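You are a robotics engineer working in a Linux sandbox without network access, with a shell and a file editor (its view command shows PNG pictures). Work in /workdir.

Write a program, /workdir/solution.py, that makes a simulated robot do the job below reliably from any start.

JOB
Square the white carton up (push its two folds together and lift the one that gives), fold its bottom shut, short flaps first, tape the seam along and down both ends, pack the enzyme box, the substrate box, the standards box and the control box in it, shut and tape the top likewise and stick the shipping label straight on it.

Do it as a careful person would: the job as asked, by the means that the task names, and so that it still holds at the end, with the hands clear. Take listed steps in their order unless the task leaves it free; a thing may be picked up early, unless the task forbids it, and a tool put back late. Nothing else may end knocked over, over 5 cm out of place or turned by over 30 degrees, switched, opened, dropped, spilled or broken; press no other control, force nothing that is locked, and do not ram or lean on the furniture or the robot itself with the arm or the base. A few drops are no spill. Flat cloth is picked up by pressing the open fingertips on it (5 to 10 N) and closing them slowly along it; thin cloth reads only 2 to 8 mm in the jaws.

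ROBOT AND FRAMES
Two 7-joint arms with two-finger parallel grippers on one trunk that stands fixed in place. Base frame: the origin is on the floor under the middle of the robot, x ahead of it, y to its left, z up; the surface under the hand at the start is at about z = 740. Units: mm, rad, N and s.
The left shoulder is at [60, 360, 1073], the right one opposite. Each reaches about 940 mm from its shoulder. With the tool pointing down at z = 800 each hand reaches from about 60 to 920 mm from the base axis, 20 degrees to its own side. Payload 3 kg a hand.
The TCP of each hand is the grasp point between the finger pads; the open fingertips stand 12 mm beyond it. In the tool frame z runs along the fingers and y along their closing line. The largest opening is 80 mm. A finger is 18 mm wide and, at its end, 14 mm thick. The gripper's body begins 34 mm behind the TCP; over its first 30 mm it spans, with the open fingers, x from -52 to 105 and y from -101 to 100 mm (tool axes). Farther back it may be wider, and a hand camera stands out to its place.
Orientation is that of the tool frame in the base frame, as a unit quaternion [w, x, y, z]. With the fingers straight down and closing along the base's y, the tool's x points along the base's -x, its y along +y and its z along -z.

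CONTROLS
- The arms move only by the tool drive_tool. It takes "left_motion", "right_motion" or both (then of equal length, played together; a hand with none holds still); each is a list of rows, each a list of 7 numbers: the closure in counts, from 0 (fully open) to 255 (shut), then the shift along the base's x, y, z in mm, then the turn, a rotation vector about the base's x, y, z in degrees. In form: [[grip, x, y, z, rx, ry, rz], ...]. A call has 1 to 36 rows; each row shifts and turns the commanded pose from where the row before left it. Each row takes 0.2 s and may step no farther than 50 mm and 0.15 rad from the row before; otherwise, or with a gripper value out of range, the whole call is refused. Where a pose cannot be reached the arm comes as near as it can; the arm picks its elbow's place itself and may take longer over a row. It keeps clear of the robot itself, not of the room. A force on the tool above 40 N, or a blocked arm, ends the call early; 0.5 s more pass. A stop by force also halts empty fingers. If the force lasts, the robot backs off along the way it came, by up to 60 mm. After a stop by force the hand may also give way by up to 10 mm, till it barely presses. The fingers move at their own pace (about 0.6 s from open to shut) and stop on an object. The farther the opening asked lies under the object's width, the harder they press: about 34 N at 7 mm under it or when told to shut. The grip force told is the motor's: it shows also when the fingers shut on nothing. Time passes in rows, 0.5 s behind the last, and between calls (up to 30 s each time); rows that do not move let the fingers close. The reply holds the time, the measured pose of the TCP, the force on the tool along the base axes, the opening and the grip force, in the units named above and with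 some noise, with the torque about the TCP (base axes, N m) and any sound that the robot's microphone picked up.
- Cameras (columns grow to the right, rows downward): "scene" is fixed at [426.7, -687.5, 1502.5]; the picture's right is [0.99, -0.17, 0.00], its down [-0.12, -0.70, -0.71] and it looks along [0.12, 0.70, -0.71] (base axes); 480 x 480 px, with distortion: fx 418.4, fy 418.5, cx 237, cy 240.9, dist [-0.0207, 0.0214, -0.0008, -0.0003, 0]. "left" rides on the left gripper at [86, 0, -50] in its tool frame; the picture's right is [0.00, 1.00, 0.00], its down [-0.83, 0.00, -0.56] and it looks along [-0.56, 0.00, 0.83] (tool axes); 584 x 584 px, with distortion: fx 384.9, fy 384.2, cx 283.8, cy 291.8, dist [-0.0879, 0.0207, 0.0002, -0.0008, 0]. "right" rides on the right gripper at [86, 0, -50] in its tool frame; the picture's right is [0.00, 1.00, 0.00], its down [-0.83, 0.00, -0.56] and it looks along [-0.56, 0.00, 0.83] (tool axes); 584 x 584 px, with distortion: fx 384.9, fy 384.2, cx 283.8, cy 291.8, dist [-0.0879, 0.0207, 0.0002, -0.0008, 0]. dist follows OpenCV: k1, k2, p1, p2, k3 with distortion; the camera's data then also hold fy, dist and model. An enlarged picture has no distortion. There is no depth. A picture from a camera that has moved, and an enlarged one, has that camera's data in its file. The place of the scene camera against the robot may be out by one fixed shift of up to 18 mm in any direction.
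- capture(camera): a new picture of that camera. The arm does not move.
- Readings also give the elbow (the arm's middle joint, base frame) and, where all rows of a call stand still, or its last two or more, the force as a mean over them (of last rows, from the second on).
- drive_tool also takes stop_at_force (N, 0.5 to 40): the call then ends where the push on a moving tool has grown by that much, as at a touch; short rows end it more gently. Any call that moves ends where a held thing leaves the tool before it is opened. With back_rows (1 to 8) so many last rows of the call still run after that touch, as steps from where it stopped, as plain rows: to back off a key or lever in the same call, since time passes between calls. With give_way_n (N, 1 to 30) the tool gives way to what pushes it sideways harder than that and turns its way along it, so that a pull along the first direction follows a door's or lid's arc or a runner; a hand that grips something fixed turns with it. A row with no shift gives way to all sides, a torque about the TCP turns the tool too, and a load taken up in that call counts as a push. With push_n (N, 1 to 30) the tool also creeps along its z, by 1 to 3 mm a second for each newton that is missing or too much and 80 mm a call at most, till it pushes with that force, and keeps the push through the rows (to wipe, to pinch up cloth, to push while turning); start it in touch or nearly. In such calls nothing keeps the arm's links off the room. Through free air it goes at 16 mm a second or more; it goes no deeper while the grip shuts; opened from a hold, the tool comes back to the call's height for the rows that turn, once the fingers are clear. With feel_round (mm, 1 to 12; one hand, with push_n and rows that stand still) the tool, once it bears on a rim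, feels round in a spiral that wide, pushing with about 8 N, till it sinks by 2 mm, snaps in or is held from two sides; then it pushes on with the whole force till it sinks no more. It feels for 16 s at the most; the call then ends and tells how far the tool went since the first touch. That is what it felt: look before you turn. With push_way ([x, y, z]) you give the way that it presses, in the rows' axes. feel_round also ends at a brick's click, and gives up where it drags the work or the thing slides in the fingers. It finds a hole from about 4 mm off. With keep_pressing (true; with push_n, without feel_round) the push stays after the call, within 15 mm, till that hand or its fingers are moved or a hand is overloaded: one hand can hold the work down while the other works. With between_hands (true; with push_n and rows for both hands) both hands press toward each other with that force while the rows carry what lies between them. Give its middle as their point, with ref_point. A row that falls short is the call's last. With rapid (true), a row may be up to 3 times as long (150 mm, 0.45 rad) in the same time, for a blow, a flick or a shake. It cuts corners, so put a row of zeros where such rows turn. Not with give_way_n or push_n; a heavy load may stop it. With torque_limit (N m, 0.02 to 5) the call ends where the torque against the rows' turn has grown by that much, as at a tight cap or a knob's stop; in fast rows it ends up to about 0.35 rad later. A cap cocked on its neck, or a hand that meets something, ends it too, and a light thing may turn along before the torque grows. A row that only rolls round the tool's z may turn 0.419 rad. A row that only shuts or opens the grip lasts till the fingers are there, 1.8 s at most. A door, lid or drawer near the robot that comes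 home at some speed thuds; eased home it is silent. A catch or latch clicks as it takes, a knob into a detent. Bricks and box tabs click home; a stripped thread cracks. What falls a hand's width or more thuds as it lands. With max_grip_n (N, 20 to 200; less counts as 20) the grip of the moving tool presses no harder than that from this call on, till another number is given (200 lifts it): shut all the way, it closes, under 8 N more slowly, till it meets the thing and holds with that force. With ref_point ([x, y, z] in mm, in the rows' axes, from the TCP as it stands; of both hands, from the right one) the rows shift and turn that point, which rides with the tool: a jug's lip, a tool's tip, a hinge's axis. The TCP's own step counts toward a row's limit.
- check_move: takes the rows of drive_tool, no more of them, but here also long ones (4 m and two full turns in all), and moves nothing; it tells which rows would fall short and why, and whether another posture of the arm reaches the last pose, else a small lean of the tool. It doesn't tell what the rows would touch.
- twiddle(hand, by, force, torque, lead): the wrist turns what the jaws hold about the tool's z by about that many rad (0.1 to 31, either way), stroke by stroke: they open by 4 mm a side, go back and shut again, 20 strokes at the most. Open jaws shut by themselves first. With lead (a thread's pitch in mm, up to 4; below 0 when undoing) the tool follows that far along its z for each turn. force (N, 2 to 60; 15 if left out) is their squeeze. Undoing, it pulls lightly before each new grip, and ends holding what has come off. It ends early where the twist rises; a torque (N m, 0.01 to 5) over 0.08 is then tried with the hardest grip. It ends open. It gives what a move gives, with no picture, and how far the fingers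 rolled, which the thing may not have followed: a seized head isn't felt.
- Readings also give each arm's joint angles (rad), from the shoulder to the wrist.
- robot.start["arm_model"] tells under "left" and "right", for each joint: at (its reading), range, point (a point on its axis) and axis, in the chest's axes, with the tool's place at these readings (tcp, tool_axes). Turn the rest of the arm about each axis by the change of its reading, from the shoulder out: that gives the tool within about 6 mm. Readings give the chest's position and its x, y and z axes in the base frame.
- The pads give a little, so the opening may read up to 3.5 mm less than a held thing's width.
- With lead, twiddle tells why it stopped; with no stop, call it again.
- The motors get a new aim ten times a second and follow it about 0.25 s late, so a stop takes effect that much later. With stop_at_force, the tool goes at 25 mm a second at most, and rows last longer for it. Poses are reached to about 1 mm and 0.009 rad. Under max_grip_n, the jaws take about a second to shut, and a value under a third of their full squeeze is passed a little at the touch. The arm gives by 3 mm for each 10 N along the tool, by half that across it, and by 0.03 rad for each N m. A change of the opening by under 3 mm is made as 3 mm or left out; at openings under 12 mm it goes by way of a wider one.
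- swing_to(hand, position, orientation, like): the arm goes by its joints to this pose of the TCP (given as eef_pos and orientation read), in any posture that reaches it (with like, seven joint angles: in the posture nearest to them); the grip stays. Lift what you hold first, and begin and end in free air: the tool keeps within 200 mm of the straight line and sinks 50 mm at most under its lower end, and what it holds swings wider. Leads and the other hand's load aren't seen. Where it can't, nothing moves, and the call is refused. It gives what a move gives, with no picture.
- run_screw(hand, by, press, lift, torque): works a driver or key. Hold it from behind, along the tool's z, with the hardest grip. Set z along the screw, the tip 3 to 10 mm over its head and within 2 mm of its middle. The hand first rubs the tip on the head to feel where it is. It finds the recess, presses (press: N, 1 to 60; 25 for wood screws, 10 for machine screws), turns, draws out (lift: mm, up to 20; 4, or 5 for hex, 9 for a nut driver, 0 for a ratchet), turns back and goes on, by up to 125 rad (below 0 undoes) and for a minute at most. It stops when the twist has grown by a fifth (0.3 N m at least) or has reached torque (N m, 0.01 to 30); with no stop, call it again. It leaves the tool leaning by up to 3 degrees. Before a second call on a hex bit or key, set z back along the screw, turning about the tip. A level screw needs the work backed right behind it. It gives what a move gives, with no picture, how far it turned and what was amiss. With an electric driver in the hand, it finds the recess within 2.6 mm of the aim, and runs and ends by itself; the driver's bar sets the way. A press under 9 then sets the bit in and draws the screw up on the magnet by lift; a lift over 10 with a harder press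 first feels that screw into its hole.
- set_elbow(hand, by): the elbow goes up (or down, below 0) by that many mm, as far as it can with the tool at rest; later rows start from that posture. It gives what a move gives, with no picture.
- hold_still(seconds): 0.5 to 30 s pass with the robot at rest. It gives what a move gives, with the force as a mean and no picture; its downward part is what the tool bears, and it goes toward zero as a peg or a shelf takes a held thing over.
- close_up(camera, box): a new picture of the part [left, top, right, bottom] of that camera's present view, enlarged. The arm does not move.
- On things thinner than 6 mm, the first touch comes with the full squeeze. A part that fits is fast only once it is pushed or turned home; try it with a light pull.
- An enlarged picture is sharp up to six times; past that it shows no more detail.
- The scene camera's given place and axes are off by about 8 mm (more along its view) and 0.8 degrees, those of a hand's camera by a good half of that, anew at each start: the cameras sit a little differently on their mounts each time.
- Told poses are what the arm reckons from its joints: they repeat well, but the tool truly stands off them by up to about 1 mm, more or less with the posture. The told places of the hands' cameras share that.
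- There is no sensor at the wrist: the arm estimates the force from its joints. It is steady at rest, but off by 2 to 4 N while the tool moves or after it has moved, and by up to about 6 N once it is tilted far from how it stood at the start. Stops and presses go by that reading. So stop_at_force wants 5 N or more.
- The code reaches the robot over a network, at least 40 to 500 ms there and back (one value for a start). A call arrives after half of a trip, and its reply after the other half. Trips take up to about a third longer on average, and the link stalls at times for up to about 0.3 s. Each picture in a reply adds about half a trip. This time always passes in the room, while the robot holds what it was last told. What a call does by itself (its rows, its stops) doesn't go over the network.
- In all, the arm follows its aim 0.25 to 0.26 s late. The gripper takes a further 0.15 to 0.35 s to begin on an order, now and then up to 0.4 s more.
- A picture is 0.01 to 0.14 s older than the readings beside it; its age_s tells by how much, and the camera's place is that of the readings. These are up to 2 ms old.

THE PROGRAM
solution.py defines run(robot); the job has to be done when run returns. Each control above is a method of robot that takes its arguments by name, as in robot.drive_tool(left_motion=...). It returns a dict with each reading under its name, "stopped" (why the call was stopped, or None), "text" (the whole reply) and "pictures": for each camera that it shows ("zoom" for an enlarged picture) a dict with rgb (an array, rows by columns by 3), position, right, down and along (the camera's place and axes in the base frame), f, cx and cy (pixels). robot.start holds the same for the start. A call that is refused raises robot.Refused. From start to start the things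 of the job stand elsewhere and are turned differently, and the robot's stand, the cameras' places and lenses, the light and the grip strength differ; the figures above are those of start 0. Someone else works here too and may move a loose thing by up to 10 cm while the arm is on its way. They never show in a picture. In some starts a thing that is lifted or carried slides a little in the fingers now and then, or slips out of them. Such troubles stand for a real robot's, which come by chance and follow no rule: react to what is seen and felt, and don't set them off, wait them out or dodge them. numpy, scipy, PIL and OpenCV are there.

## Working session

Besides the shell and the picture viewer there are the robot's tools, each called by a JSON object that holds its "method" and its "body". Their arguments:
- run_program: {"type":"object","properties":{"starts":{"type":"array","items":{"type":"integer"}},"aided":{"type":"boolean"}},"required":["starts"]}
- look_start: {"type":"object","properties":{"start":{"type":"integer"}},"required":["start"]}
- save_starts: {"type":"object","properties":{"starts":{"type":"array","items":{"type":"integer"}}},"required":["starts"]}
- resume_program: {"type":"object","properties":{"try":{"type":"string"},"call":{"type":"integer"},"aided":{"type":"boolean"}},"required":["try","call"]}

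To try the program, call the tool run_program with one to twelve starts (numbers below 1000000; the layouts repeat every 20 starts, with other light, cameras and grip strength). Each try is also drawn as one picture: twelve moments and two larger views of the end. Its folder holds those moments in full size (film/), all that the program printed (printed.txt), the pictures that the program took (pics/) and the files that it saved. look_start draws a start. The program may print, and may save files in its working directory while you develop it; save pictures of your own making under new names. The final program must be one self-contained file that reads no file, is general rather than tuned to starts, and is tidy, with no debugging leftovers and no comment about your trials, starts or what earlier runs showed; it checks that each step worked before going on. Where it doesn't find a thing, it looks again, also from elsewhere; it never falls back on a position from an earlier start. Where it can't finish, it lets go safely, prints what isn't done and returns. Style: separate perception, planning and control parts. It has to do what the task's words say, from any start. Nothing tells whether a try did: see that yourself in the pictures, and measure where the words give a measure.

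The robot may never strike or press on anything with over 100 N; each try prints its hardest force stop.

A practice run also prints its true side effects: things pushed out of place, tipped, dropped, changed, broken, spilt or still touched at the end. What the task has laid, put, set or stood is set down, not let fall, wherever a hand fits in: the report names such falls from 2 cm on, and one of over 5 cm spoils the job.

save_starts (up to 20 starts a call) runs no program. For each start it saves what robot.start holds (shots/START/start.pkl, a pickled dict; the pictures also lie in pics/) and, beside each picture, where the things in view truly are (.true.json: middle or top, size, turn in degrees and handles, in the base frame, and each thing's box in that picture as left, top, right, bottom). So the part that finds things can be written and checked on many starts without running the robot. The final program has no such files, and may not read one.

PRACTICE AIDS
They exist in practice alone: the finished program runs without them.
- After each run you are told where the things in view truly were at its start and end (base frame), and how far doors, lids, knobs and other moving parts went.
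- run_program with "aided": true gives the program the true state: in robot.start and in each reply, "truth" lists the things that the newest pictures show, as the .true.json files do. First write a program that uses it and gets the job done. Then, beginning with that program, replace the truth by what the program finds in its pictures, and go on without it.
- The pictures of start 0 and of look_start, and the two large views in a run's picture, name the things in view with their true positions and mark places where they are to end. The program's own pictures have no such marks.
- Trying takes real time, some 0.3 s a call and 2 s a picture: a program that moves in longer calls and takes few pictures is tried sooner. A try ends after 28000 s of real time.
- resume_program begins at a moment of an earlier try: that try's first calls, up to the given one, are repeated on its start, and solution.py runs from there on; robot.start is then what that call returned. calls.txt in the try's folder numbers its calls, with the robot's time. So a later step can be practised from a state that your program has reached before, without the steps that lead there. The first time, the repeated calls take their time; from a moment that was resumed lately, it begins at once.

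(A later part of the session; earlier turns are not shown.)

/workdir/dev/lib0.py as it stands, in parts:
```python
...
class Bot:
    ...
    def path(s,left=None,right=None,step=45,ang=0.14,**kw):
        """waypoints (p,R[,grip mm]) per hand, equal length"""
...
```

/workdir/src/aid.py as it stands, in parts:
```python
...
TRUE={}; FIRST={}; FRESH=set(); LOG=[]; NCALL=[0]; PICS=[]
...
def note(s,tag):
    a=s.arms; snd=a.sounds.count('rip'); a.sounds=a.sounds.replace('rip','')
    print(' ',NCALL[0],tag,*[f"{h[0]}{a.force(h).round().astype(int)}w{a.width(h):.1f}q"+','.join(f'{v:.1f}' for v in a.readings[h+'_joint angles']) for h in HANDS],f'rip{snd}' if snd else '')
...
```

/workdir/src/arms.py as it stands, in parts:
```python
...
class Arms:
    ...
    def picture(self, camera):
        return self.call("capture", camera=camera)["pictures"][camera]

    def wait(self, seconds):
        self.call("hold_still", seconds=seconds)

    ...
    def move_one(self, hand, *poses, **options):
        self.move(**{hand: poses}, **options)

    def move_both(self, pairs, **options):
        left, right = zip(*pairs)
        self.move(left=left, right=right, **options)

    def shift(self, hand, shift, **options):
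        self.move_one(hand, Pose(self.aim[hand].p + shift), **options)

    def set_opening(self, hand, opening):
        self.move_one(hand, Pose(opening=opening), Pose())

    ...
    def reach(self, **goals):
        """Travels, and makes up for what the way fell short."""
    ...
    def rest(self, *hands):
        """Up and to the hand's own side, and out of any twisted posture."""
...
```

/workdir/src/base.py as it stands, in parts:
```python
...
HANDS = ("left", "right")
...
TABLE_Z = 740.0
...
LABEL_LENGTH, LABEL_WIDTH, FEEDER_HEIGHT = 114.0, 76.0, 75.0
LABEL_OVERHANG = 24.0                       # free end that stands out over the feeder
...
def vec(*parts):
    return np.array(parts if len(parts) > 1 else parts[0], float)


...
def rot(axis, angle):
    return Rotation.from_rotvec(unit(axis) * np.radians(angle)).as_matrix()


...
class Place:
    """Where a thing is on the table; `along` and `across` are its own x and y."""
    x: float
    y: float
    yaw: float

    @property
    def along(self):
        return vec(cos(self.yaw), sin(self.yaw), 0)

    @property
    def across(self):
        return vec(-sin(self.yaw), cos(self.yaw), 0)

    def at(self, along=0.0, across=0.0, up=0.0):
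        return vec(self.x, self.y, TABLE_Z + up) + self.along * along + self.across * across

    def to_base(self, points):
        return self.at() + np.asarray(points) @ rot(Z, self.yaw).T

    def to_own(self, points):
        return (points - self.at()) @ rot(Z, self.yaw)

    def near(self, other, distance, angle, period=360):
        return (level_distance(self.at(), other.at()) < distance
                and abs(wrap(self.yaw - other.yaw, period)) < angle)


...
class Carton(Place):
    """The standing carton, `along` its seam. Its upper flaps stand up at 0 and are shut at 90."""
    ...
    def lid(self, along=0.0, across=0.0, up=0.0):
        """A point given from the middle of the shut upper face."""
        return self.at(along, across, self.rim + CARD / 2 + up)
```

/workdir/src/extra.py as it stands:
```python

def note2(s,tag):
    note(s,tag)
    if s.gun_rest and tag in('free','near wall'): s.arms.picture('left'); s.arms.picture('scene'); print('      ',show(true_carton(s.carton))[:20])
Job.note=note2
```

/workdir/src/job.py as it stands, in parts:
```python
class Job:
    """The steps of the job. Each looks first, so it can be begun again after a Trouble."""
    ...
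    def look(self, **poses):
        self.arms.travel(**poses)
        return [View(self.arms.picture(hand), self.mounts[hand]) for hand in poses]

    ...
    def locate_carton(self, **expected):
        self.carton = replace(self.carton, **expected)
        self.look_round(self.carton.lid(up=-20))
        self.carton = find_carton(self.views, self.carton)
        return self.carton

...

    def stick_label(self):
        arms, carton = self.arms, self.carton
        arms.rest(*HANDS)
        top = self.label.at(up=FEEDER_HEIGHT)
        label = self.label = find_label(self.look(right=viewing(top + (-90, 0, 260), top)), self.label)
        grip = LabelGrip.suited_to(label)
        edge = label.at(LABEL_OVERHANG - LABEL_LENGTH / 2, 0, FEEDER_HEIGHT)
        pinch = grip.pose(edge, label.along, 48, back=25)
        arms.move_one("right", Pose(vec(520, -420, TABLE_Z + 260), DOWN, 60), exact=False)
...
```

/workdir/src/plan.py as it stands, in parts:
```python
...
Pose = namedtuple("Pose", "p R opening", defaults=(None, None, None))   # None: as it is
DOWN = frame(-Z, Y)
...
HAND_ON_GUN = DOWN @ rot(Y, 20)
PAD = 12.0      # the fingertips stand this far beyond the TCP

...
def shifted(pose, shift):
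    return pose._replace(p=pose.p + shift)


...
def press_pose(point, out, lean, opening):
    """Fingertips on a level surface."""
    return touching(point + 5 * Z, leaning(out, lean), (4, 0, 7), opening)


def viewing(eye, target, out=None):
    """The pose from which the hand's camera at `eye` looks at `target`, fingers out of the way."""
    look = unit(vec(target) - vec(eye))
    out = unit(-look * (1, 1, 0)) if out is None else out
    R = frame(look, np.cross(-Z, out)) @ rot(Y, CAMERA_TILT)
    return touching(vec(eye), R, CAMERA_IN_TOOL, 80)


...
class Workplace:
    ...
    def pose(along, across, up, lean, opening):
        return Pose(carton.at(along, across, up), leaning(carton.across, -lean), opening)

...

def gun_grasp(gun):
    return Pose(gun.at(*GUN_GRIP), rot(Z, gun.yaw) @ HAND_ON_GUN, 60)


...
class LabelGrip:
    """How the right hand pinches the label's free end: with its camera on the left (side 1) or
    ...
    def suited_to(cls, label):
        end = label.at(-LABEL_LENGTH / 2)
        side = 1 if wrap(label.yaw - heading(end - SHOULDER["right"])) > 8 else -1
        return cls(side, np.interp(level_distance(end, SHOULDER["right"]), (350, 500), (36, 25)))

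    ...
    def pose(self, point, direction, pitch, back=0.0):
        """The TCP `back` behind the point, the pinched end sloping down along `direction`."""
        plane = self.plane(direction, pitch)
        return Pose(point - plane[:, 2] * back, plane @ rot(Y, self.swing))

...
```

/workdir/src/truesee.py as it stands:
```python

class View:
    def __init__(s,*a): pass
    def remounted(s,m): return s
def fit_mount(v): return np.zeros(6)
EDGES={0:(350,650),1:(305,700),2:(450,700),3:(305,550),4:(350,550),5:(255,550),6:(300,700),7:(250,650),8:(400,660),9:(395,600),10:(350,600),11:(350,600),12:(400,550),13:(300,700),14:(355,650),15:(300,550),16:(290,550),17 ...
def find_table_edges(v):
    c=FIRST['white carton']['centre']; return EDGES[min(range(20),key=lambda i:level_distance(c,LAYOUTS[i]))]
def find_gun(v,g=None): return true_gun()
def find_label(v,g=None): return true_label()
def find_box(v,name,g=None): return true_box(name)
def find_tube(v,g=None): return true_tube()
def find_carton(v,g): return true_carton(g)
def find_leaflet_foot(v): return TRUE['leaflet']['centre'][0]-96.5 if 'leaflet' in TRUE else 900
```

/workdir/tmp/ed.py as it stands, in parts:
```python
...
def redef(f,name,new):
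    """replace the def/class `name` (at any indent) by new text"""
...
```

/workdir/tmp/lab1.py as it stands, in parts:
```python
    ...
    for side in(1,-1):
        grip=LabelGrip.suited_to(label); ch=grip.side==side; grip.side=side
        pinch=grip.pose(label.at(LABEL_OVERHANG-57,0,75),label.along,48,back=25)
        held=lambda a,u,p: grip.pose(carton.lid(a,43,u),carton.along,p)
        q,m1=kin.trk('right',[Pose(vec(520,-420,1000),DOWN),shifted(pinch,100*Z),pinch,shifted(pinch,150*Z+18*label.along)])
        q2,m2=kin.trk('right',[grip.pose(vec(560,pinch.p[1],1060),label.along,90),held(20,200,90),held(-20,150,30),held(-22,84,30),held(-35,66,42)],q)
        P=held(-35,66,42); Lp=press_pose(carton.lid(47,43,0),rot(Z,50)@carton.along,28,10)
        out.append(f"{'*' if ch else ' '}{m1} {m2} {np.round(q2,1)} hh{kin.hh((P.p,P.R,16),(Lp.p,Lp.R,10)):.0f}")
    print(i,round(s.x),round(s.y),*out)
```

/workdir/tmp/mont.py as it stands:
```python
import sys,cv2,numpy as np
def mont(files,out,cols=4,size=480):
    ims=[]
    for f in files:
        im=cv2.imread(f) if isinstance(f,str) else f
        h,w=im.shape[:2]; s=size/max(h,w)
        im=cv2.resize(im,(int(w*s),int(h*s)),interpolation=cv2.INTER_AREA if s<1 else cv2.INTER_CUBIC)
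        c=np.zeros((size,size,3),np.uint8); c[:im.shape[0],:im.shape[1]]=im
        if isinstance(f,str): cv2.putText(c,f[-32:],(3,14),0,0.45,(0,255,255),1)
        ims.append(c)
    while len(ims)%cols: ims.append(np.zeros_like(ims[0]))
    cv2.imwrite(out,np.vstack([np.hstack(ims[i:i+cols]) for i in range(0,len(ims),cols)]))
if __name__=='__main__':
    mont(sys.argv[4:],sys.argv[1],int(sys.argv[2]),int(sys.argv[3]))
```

```bash
cd /workdir && python3 - <<'E'
s=open('tmp/lab1.py').read()
s=s[:s.index("    out=[]")]+'''    out=[]
    grip=LabelGrip.suited_to(label)
    pinch=grip.pose(label.at(LABEL_OVERHANG-57,0,75),label.along,48,back=25)
    q,m1=kin.trk('right',[Pose(vec(520,-420,1000),DOWN),shifted(pinch,100*Z),pinch,shifted(pinch,150*Z+18*label.along)])
    for yaw in((70,90,110) if grip.side>0 else (0,-20,90)):
        carton=Carton(s.x+20,s.y,yaw)
        held=lambda a,u,p: grip.pose(carton.lid(a,-43,u),carton.along,p)
        q2,m2=kin.trk('right',[Pose(vec(580,pinch.p[1]+100,1040),pinch.R),held(-20,170,30),held(-22,84,30),held(-35,66,42)],q)
        out.append(f"{m2} {np.round(q2,1)}".replace('  ',' '))
    print(i,grip.side,m1,*out)
'''
open('tmp/lab2.py','w').write(s)
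E
python3 tmp/lab2.py; python3 -c "
import sys; sys.path.insert(0,'/workdir/tmp'); import kin; print(kin.LIM.T)"
```

```text
0 1 0.52j4 0.57j4 [ 0.4 0.5 0.2 1.9 1.2 0.9 -0.2] 0.57j4 [ 0.4 0.7 0.1 1.5 0.9 1.2 -0.2] 0.57j4 [ 0.4 1.  0.1 1.1 0.7 1.6 -0.2]
1 1 0.40j4 0.45j4 [ 0.5 0.5 0.2 1.9 1.3 0.8 -0.2] 0.45j4 [ 0.5 0.7 0.1 1.7 1.  1.2 -0.2] 0.45j4 [ 0.5 0.9 0.1 1.2 0.8 1.5 -0.2]
2 -1 0.59j4 0.81j4 [ 0.7 0.8 0.3 1.5 -1.3 1.3 0.2] 0.77j2 [ 0.8 1.  0.3 1.1 -1.1 1.6 0.3] 0.29j6 [ 0.3 0.9 0.3 1.3 -2. -0.3 -0.4]
3 1 0.14j4 0.21j4 [ 0.3 0.5 0.1 1.9 1.1 1.1 -0.2] 0.21j4 [ 0.3 0.7 0.1 1.5 0.8 1.4 -0.2] 0.21j4 [ 0.3 1.  0.1 1.  0.6 1.8 -0.3]
4 -1 0.59j4 0.60j4 [ 0.5 0.4 0.4 2.1 -1.3 1.1 0.4] 0.62j4 [ 0.6 0.5 0.4 1.9 -1.1 1.4 0.5]  --  [-0.5 1.  1.1 2. -2.3 0.1 -0.7]
5 1 0.47j4 0.53j4 [ 0.3 0.5 0.1 2.  1.1 1.1 -0.3] 0.53j4 [ 0.3 0.6 0.1 1.7 0.9 1.3 -0.3] 0.53j4 [ 0.4 0.9 0.1 1.3 0.7 1.7 -0.3]
6 1 0.59j4 0.60j4 [ 0.5 0.6 0.2 1.8 1.2 0.8 -0.2] 0.60j4 [ 0.5 0.8 0.1 1.5 0.9 1.1 -0.2] 0.60j4 [ 0.5 1.  0.1 1.  0.7 1.5 -0.2]
7 -1 0.10j4 0.21j4 [ 0.7 0.6 0.5 1.9 -1.2 1.5 0.4] 0.21j4 [ 0.8 0.7 0.4 1.6 -0.9 1.8 0.6]  --  [-0.5 1.  1.2 2.1 -2.6 0.5 -0.3]
8 -1 0.57j4 0.58j4 [ 0.6 0.6 0.4 1.9 -1.3 1.2 0.4] 0.58j4 [ 0.7 0.7 0.4 1.6 -1.1 1.5 0.5] 0.11j5 [-0.3 1.  0.9 1.8 -2.2 0.1 -0.7]
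9 -1 0.59j4 0.57j4 [ 0.6 0.5 0.4 2. -1.3 1.1 0.4] 0.57j4 [ 0.6 0.6 0.4 1.8 -1.1 1.4 0.5]  --  [-0.5 1.  1.  1.9 -2.3 0.1 -0.7]
10 -1 0.56j4 0.53j4 [ 0.5 0.4 0.4 2.1 -1.3 1.2 0.4] 0.53j4 [ 0.6 0.6 0.5 1.9 -1.1 1.4 0.5]  --  [-0.5 1.  1.1 2. -2.3 0.1 -0.7]
11 1 0.30j4 0.37j4 [ 0.3 0.5 0.1 1.9 1.1 1.1 -0.3] 0.37j4 [ 0.3 0.7 0.1 1.6 0.9 1.4 -0.3] 0.37j4 [ 0.4 0.9 0.1 1.2 0.7 1.7 -0.3]
12 1 0.59j4 0.65j4 [ 0.3 0.5 0.1 1.9 1.2 0.9 -0.3] 0.66j4 [ 0.3 0.7 0.1 1.6 0.9 1.2 -0.3] 0.66j4 [ 0.3 0.9 0.1 1.2 0.7 1.5 -0.3]
13 -1 0.25j4 0.35j4 [ 0.7 0.7 0.5 1.7 -1.2 1.4 0.4] 0.35j4 [ 0.8 0.8 0.4 1.4 -1.  1.7 0.5] 0.08j5 [-0.3 1.  1.1 1.8 -2.4 0.3 -0.5]
14 -1 0.40j4 0.45j4 [ 0.6 0.5 0.5 1.9 -1.3 1.3 0.4] 0.45j4 [ 0.6 0.7 0.5 1.7 -1.1 1.6 0.5]  --  [-0.5 1.1 1.1 1.9 -2.4 0.2 -0.6]
15 1 0.34j4 0.40j4 [ 0.3 0.5 0.1 1.9 1.2 1. -0.3] 0.40j4 [ 0.3 0.7 0.1 1.6 0.9 1.3 -0.3] 0.40j4 [ 0.4 0.9 0.1 1.2 0.7 1.7 -0.3]
16 -1 0.09j4 0.21j4 [ 0.6 0.5 0.5 2. -1.2 1.4 0.4] 0.21j4 [ 0.6 0.7 0.4 1.7 -1.  1.7 0.5]  --  [-0.6 1.1 1.2 2.1 -2.6 0.4 -0.6]
17 1 0.38j4 0.43j4 [ 0.3 0.5 0.1 1.9 1.1 1. -0.3] 0.43j4 [ 0.3 0.7 0.1 1.6 0.9 1.3 -0.3] 0.43j4 [ 0.4 1.  0.1 1.1 0.7 1.7 -0.3]
18 1 0.45j4 0.51j4 [ 0.4 0.6 0.1 1.8 1.2 1. -0.2] 0.51j4 [ 0.4 0.8 0.1 1.5 0.9 1.3 -0.2] 0.51j4 [ 0.4 1.  0.1 1.  0.7 1.7 -0.2]
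19 -1 0.50j4 0.60j4 [ 0.6 0.6 0.4 1.8 -1.2 1.4 0.4] 0.60j4 [ 0.7 0.7 0.4 1.5 -1.  1.6 0.5] 0.02j5 [-0.4 1.1 1.1 1.9 -2.4 0.3 -0.5]
[[-2.9 -1.7 -2.9  0.1 -2.9 -0.6 -3.6]
 [ 2.9  1.7  2.9  3.   2.9  3.1  2.1]]
```

```bash
cd /workdir && python3 - <<'E'
import sys; sys.path.insert(0,'tmp'); from ed import *
sub('plan','''    @property
    def laying_posture(self):
        return (0.3, 0.5, 0.7, 2.1, -2.0, 0.8, -2.3 if self.side > 0 else 0.7)
''','''    @property
    def carton_yaw(self):
        """How the carton has to stand for the wrist to lay the label as it took it."""
        return 80 if self.side > 0 else 0

    def over(self, carton, along, up, pitch):
        return self.pose(carton.lid(along, LABEL_ACROSS, up), carton.along, pitch)

    def pressing_pose(self, carton, along, up):
        """The left fingertips on the label, the hand leaning away from the right one."""
        out = carton.along if self.side > 0 else rot(Z, 40) @ carton.along
        return press_pose(carton.lid(along, LABEL_ACROSS, up), out, 24, 10)
''')
sub('plan','PAD = 12.0 ','LABEL_ACROSS = 43.0     # the label goes on the middle of the left flap\nPAD = 12.0 ')
sub('plan','def gun_grasp(gun):','''def turning_poses(carton, up):
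    """Both hands' fingertips on opposite corners of the shut carton."""
    return [press_pose(carton.lid(75 * side, 58 * side, up), rot(Z, 50) @ carton.along * side, 0, 10)
            for side in (1, -1)]


def gun_grasp(gun):''')
redef('job','stick_label','''
    def turn_carton(self, goal):
        arms, carton = self.arms, self.carton
        left, right = turning_poses(carton, 40)
        arms.rest(*HANDS)
        arms.move_both([(shifted(left, vec(0, 120, 100)), shifted(right, vec(0, -120, 100)))], exact=False)
        arms.reach(left=left, right=right)
        way = [Carton(*numbers) for numbers in np.linspace((carton.x, carton.y, carton.yaw), (goal.x, goal.y, goal.yaw), 25)]
        arms.move_both([turning_poses(place, -4) for place in way] + [turning_poses(way[-1], up) for up in (-4, 20)], step=8)
        self.carton = replace(carton, x=goal.x, y=goal.y, yaw=goal.yaw)

    def peel_label(self, grip):
        arms, label = self.arms, self.label
        edge = label.at(LABEL_OVERHANG - LABEL_LENGTH / 2, 0, FEEDER_HEIGHT)
        pinch = grip.pose(edge, label.along, 48, back=25)
        arms.move_one("right", Pose(vec(520, -420, TABLE_Z + 260), DOWN, 60), exact=False)
        arms.reach(right=shifted(pinch, 100 * Z))
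        arms.move_one("right", shifted(pinch, 25 * Z - 8 * label.along), shifted(pinch, -8 * label.along), pinch, step=10)
        self.note("at label")
        arms.move_one("right", *(Pose(opening=w) for w in (45, 30, 20, 0, 0, 0)))
        self.note("pinched")
        arms.shift("right", 40 * Z - 12 * label.along, step=3)
        arms.shift("right", 110 * Z + 30 * label.along, step=10, exact=False)
        self.note("peeled")

    def locate_label(self):
        top = self.label.at(up=FEEDER_HEIGHT)
        self.arms.rest(*HANDS)
        self.label = find_label(self.look(right=viewing(top + (-90, 0, 260), top)), self.label)
        return self.label

    def stick_label(self):
        arms, grip = self.arms, LabelGrip.suited_to(self.label)
        if abs(self.carton.yaw - grip.carton_yaw) > 15:
            self.turn_carton(replace(self.workplace.standing, yaw=grip.carton_yaw))
        carton = self.locate_carton()
        self.locate_label()
        self.peel_label(grip)
        arms.move_one("right", Pose(vec(580, arms.aim["right"].p[1] + 100, TABLE_Z + 300)),
                      grip.over(carton, -20, 170, 30), exact=False)
        arms.reach(right=grip.over(carton, -20, 100, 30))
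        arms.wait(1)
        self.note("over")
        arms.move_one("right", *(grip.over(carton, *numbers) for numbers in ((-22, 84, 30), (-28, 76, 35), (-35, 66, 42))),
                      step=3, turn=2)
        self.note("draped")

        def press(along, up):
            return grip.pressing_pose(carton, along, up)

        arms.reach(left=shifted(press(90, 150), 100 * Y))
        arms.reach(left=press(75, 45))
        arms.move_one("left", press(47, 15), press(47, -3), Pose(), Pose(), step=4)
        self.note("pinned")
        arms.set_opening("right", 16)
        arms.shift("right", -45 * carton.along, step=3)
        self.note("off")
        arms.shift("right", vec(0, -150, 100), exact=False)
        for along in (28, 10, -10, -28, -47):
            arms.shift("left", 18 * Z)
            arms.move_one("left", press(along, 15), press(along, -3), Pose(), step=5)
        self.note("pressed")
        arms.rest(*HANDS)
        self.locate_carton()
''')
open('src/extra.py','w').write('''
def note2(s,tag):
    note(s,tag)
    if s.now=='label' and tag not in('at label',):
        for c in('right','left') if tag not in('pinched','peeled') else('right',): s.arms.picture(c)
        if 'shipping label' in FRESH:
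            t=TRUE['shipping label']; P=s.arms.pose('right'); print('      label',s.carton.to_own(vec(t['centre'])),round(t['yaw']+90-s.carton.yaw,1),t['tilt'],t['foot_top_z'],t['size'],'in tool',(vec(t['centre'])-P.p)@P.R)
Job.note=note2
''')
E
./b true from 067 label extra
```

```text
resume 067_start12 432
```

{"method": "resume_program", "body": {"try": "067_start12", "call": 432, "aided": true}}

```text
start 12: the program ran to its end; ended at 1146 s after 59 calls; force stops 0; side effects: none; picture: runs/068_start12/film.png
truly, at the start (base frame, mm): white carton middle [581.0, 90.0, 742.0], turned -93.0 degrees; enzyme box middle [472.0, 345.0, 758.0], turned 0.0 degrees; white carton inside top [537.0, 92.0, 828.0], turned -93.0 degrees; substrate box middle [620.0, 319.0, 759.0], turned 176.0 degrees; standards box middle [734.0, 297.0, 757.0], turned 45.0 degrees; control box middle [542.0, 499.0, 756.0], turned -172.0 degrees; white carton back top flap middle [666.0, -85.0, 752.0], turned to 0.0 degrees (shut 90.0, open 0.0); white carton back wall middle [572.0, -80.0, 752.0], turned to 178.0 degrees (shut 90.0, open 0.0); leaflet middle [885.0, -17.0, 873.0], turned -89.0 degrees; blue tape gun middle [664.0, -334.0, 769.0], turned 0.0 degrees; white carton left bottom flap middle [494.0, 130.0, 749.0], turned to 0.0 degrees (shut 90.0, open 0.0); white carton left wall middle [583.0, 125.0, 749.0], turned to 2.0 degrees (shut 90.0, open 0.0); white carton back bottom flap middle [478.0, -75.0, 752.0], turned to 0.0 degrees (shut 90.0, open 0.0); white carton front bottom flap middle [488.0, 95.0, 742.0], turned to 0.0 degrees (shut 90.0, open 0.0); white carton front top flap middle [675.0, 85.0, 742.0], turned to 0.0 degrees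 (shut 90.0, open 0.0); white carton left top flap middle [673.0, 120.0, 749.0], turned to 0.0 degrees (shut 90.0, open 0.0)
truly, at the end (base frame, mm): white carton middle [452.0, 76.0, 792.0], turned 78.0 degrees; shipping label middle [497.0, 73.0, 845.0], turned -13.0 degrees; white carton right top flap middle [555.0, 138.0, 839.0], turned to 90.1 degrees (shut 90.0, open 0.0); white carton left top flap middle [520.0, -15.0, 839.0], turned to 90.0 degrees (shut 90.0, open 0.0); white carton front top flap middle [494.0, 67.0, 843.0], turned to 90.3 degrees (shut 90.0, open 0.0); white carton back top flap middle [581.0, 56.0, 843.0], turned to 90.1 degrees (shut 90.0, open 0.0); white carton right wall middle [562.0, 181.0, 792.0], turned to 87.7 degrees (shut 90.0, open 0.0); white carton left wall middle [513.0, -58.0, 792.0], turned to 87.7 degrees (shut 90.0, open 0.0); white carton back wall middle [623.0, 47.0, 792.0], turned to 92.3 degrees (shut 90.0, open 0.0); leaflet middle [885.0, -17.0, 873.0], turned -89.0 degrees; blue tape gun middle [664.0, -336.0, 769.0], turned -1.0 degrees
truly, parts that move: white carton back top flap turns from 90 (shut) to 0 (open) degrees: 0 at the start, -86 to 90.3 on the way, 90.1 at the end; white carton back wall turns from 90 (shut) to 0 (open) degrees: 178 at the start, 45 to 178 on the way, 92.3 at the end; white carton left bottom flap turns from 90 (shut) to 0 (open) degrees: 0 at the start, 0 to 152.5 on the way, 89.7 at the end; white carton left wall turns from 90 (shut) to 0 (open) degrees: 2 at the start, 2 to 135 on the way, 87.7 at the end; white carton back bottom flap turns from 90 (shut) to 0 (open) degrees: 0 at the start, -86.4 to 90.3 on the way, 90 at the end; white carton front bottom flap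 turns from 90 (shut) to 0 (open) degrees: 0 at the start, -86 to 90.3 on the way, 90 at the end; white carton front top flap turns from 90 (shut) to 0 (open) degrees: 0 at the start, -86 to 90.3 on the way, 90.3 at the end; white carton left top flap turns from 90 (shut) to 0 (open) degrees: 0 at the start, -36.5 to 121.9 on the way, 90 at the end
label 433 1032.3
  442 saw 537.5 61.5 78.3 102.8 90.3 90.3 90.0 90.1
  swing 445 right [-1.0, -0.5, 0.7, 2.4, 0.4, 1.1, -0.5]
  450 at label l[ 0 -1 -1]w79.5q-0.2,-0.4,0.0,2.4,0.0,1.1,-0.2 r[-2 -1 -1]w60.0q-0.3,0.4,-0.2,2.3,1.3,0.9,-0.6 
  451 pinched l[ 1 -2 -2]w79.5q-0.2,-0.4,0.0,2.4,0.0,1.1,-0.2 r[-4  3 16]w1.5q-0.3,0.4,-0.2,2.3,1.3,1.0,-0.6 
      label [-554.6 -164.5   87. ] -60.3 0 [815.0, 839.0] [76.0, 114.0, 0.0] in tool [-20.6  29.6  42.6]
  454 peeled l[ 0 -2  2]w79.5q-0.2,-0.4,0.0,2.4,0.0,1.1,-0.2 r[ 0  1 -2]w0.2q-0.3,0.1,-0.3,2.3,1.1,1.0,-0.2 
      label [-556.  -162.8  196. ] -60.3 58 [889.0, 983.0] [76.0, 114.0, 0.0] in tool [-25.4  -7.2  53.6]
  458 over l[ 0 -2 -1]w79.5q-0.2,-0.4,0.0,2.4,0.0,1.1,-0.2 r[-2 -1  0]w0.2q0.3,0.3,0.3,2.1,1.4,1.0,-0.6 
      label [ 25.6  41.6 167. ] 0.7 43 [871.0, 944.0] [76.0, 114.0, 0.0] in tool [-25.5 -10.3  52.8]
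  461 draped l[ 0  1 -3]w79.5q-0.2,-0.4,0.0,2.4,0.0,1.1,-0.2 r[-3  0  1]w0.2q0.3,0.4,0.2,2.1,1.2,0.9,-0.4 
      label [ 14.4  41.3 137. ] -0.3 35 [844.0, 909.0] [76.0, 114.0, 0.0] in tool [-26.3   8.   53.8]
  466 pinned l[-6 -2 20]w10.2q0.4,0.2,0.0,2.4,0.8,0.6,-2.0 r[ 4  5 -7]w0.2q0.3,0.4,0.2,2.1,1.2,0.9,-0.4 
      label [ 14.2  42.3 135. ] -0.3 49 [844.0, 906.0] [76.0, 114.0, 0.0] in tool [-24.6   7.7  52. ]
  470 off l[-3 -2 16]w10.5q0.4,0.3,0.0,2.4,0.8,0.6,-2.0 r[ 0 -1 -1]w16.2q0.3,0.3,0.2,2.2,1.2,0.9,-0.4 
      label [  3.1  42.  108. ] -1.3 7 [844.0, 851.0] [76.0, 114.0, 0.0] in tool [-45.2   9.7  94.1]
  483 pressed l[-3  0 16]w10.5q0.5,0.3,0.1,2.3,0.8,0.5,-1.9 r[-2 -1  1]w16.2q0.1,-0.0,0.0,2.4,1.0,1.3,-0.4 
      label [  3.1  42.  105. ] -1.3 0 [844.0, 845.0] [76.0, 114.0, 0.0] in tool [-91.6  30.3 268.7]
  491 saw 537.5 61.5 78.3 102.8 90.3 90.1 90.0 90.1
label [  3.1  42.  105. ] -1.2847528490782594 [844.0, 845.0]
```

```bash
cd /workdir; N=15 ./v 5 384
```

```text
(no output)
```

View /workdir/tmp/m1.jpg

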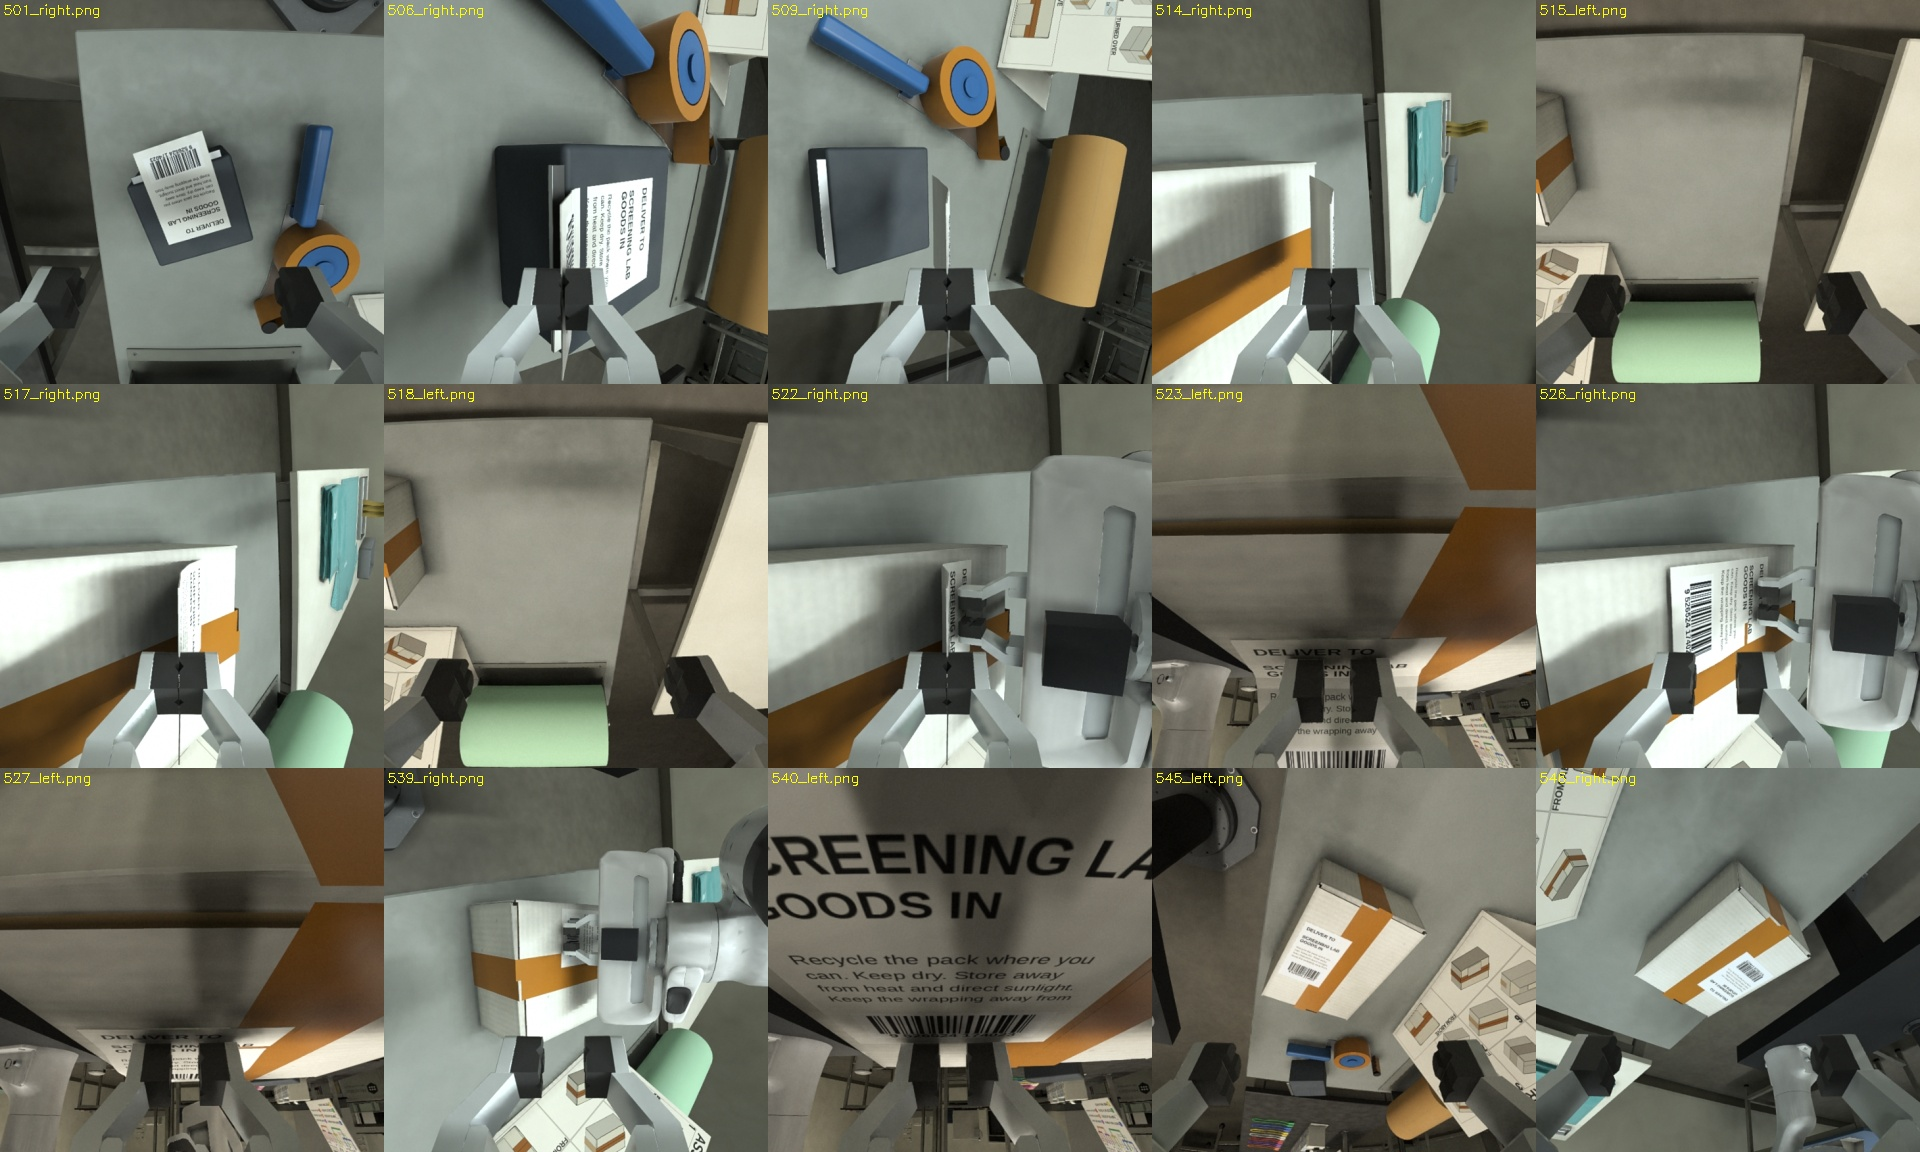

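```bash
cd /workdir && python3 -c "
from PIL import Image
im=Image.open('runs/068_start12/film.png'); print(im.size); w,h=im.size
im.convert('RGB').save('tmp/m1.jpg',quality=88)"
```

```text
(1280, 1000)
```

View /workdir/tmp/m1.jpg

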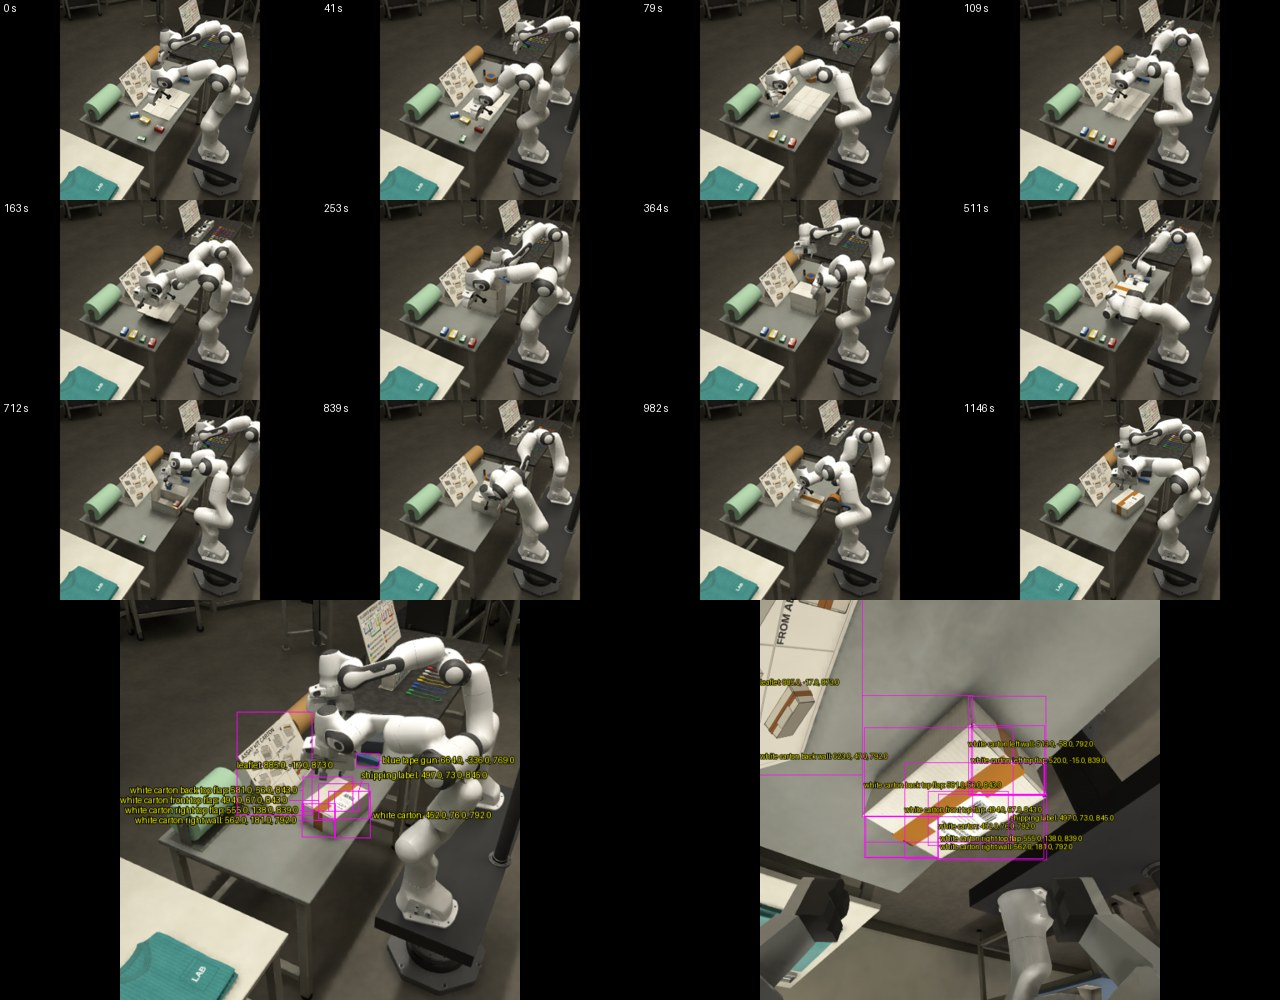

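```bash
cd /workdir && ls runs/031_start3/pics; cat tmp/cam.py; python3 tmp/mont.py tmp/m1.jpg 5 384 $(for i in $(seq 0 19); do ls runs/03[012]_start$i/pics/*left.png | sed -n 2p; done)
```

```text
000_left.json
000_left.png
000_right.json
000_right.png
000_scene.json
000_scene.png
002_left.json
002_left.png
003_right.json
003_right.png
006_left.json
006_left.png
007_right.json
007_right.png
009_left.json
009_left.png
010_right.json
010_right.png
013_left.json
013_left.png
014_right.json
014_right.png
import cv2,json,numpy as np
class Cam:
    def __init__(s,f):
        s.im=cv2.imread(f); c=s.c=json.load(open(f[:-3]+'json')); s.C=np.array([c['right'],c['down'],c['along']]); s.o=np.array(c['position'])
        s.K=np.array([[c['f'],0,c['cx']],[0,c.get('fy',c['f']),c['cy']],[0,0,1]]); s.d=np.array(c.get('dist',[0]*5),float)
    def pr(s,P):
        P=np.asarray(P,float); v=(P.reshape(-1,3)-s.o)@s.C.T
        x,y=v[:,0]/v[:,2],v[:,1]/v[:,2]; k1,k2,p1,p2,k3=s.d; r=x*x+y*y; g=1+k1*r+k2*r*r
        u=np.stack([s.K[0,0]*(x*g+2*p1*x*y+p2*(r+2*x*x))+s.K[0,2],s.K[1,1]*(y*g+p1*(r+2*y*y)+2*p2*x*y)+s.K[1,2]],1)
        return u.reshape(P.shape[:-1]+(2,))
    def ray(s,u):
        n=cv2.undistortPoints(np.array(u,float).reshape(-1,1,2),s.K,s.d).reshape(-1,2); d=np.c_[n,np.ones(len(n))]@s.C; return d[0]/np.linalg.norm(d[0])
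    def at(s,u,z): d=s.ray(u); return s.o+d*(z-s.o[2])/d[2]
    def ortho(s,o,a,b,W,H,res):
        i,j=np.meshgrid(np.arange(int(W*res))/res,np.arange(int(H*res))/res)
        P=np.array(o,float)+i[...,None]*np.array(a,float)+j[...,None]*np.array(b,float); u=s.pr(P).astype(np.float32)
        return cv2.remap(s.im,u[...,0],u[...,1],cv2.INTER_CUBIC)
def tri(obs):
    M=0;r=0
    for c,u in obs: d=c.ray(u); Q=np.eye(3)-np.outer(d,d); M=M+Q; r=r+Q@c.o
    return np.linalg.solve(M,r)
```

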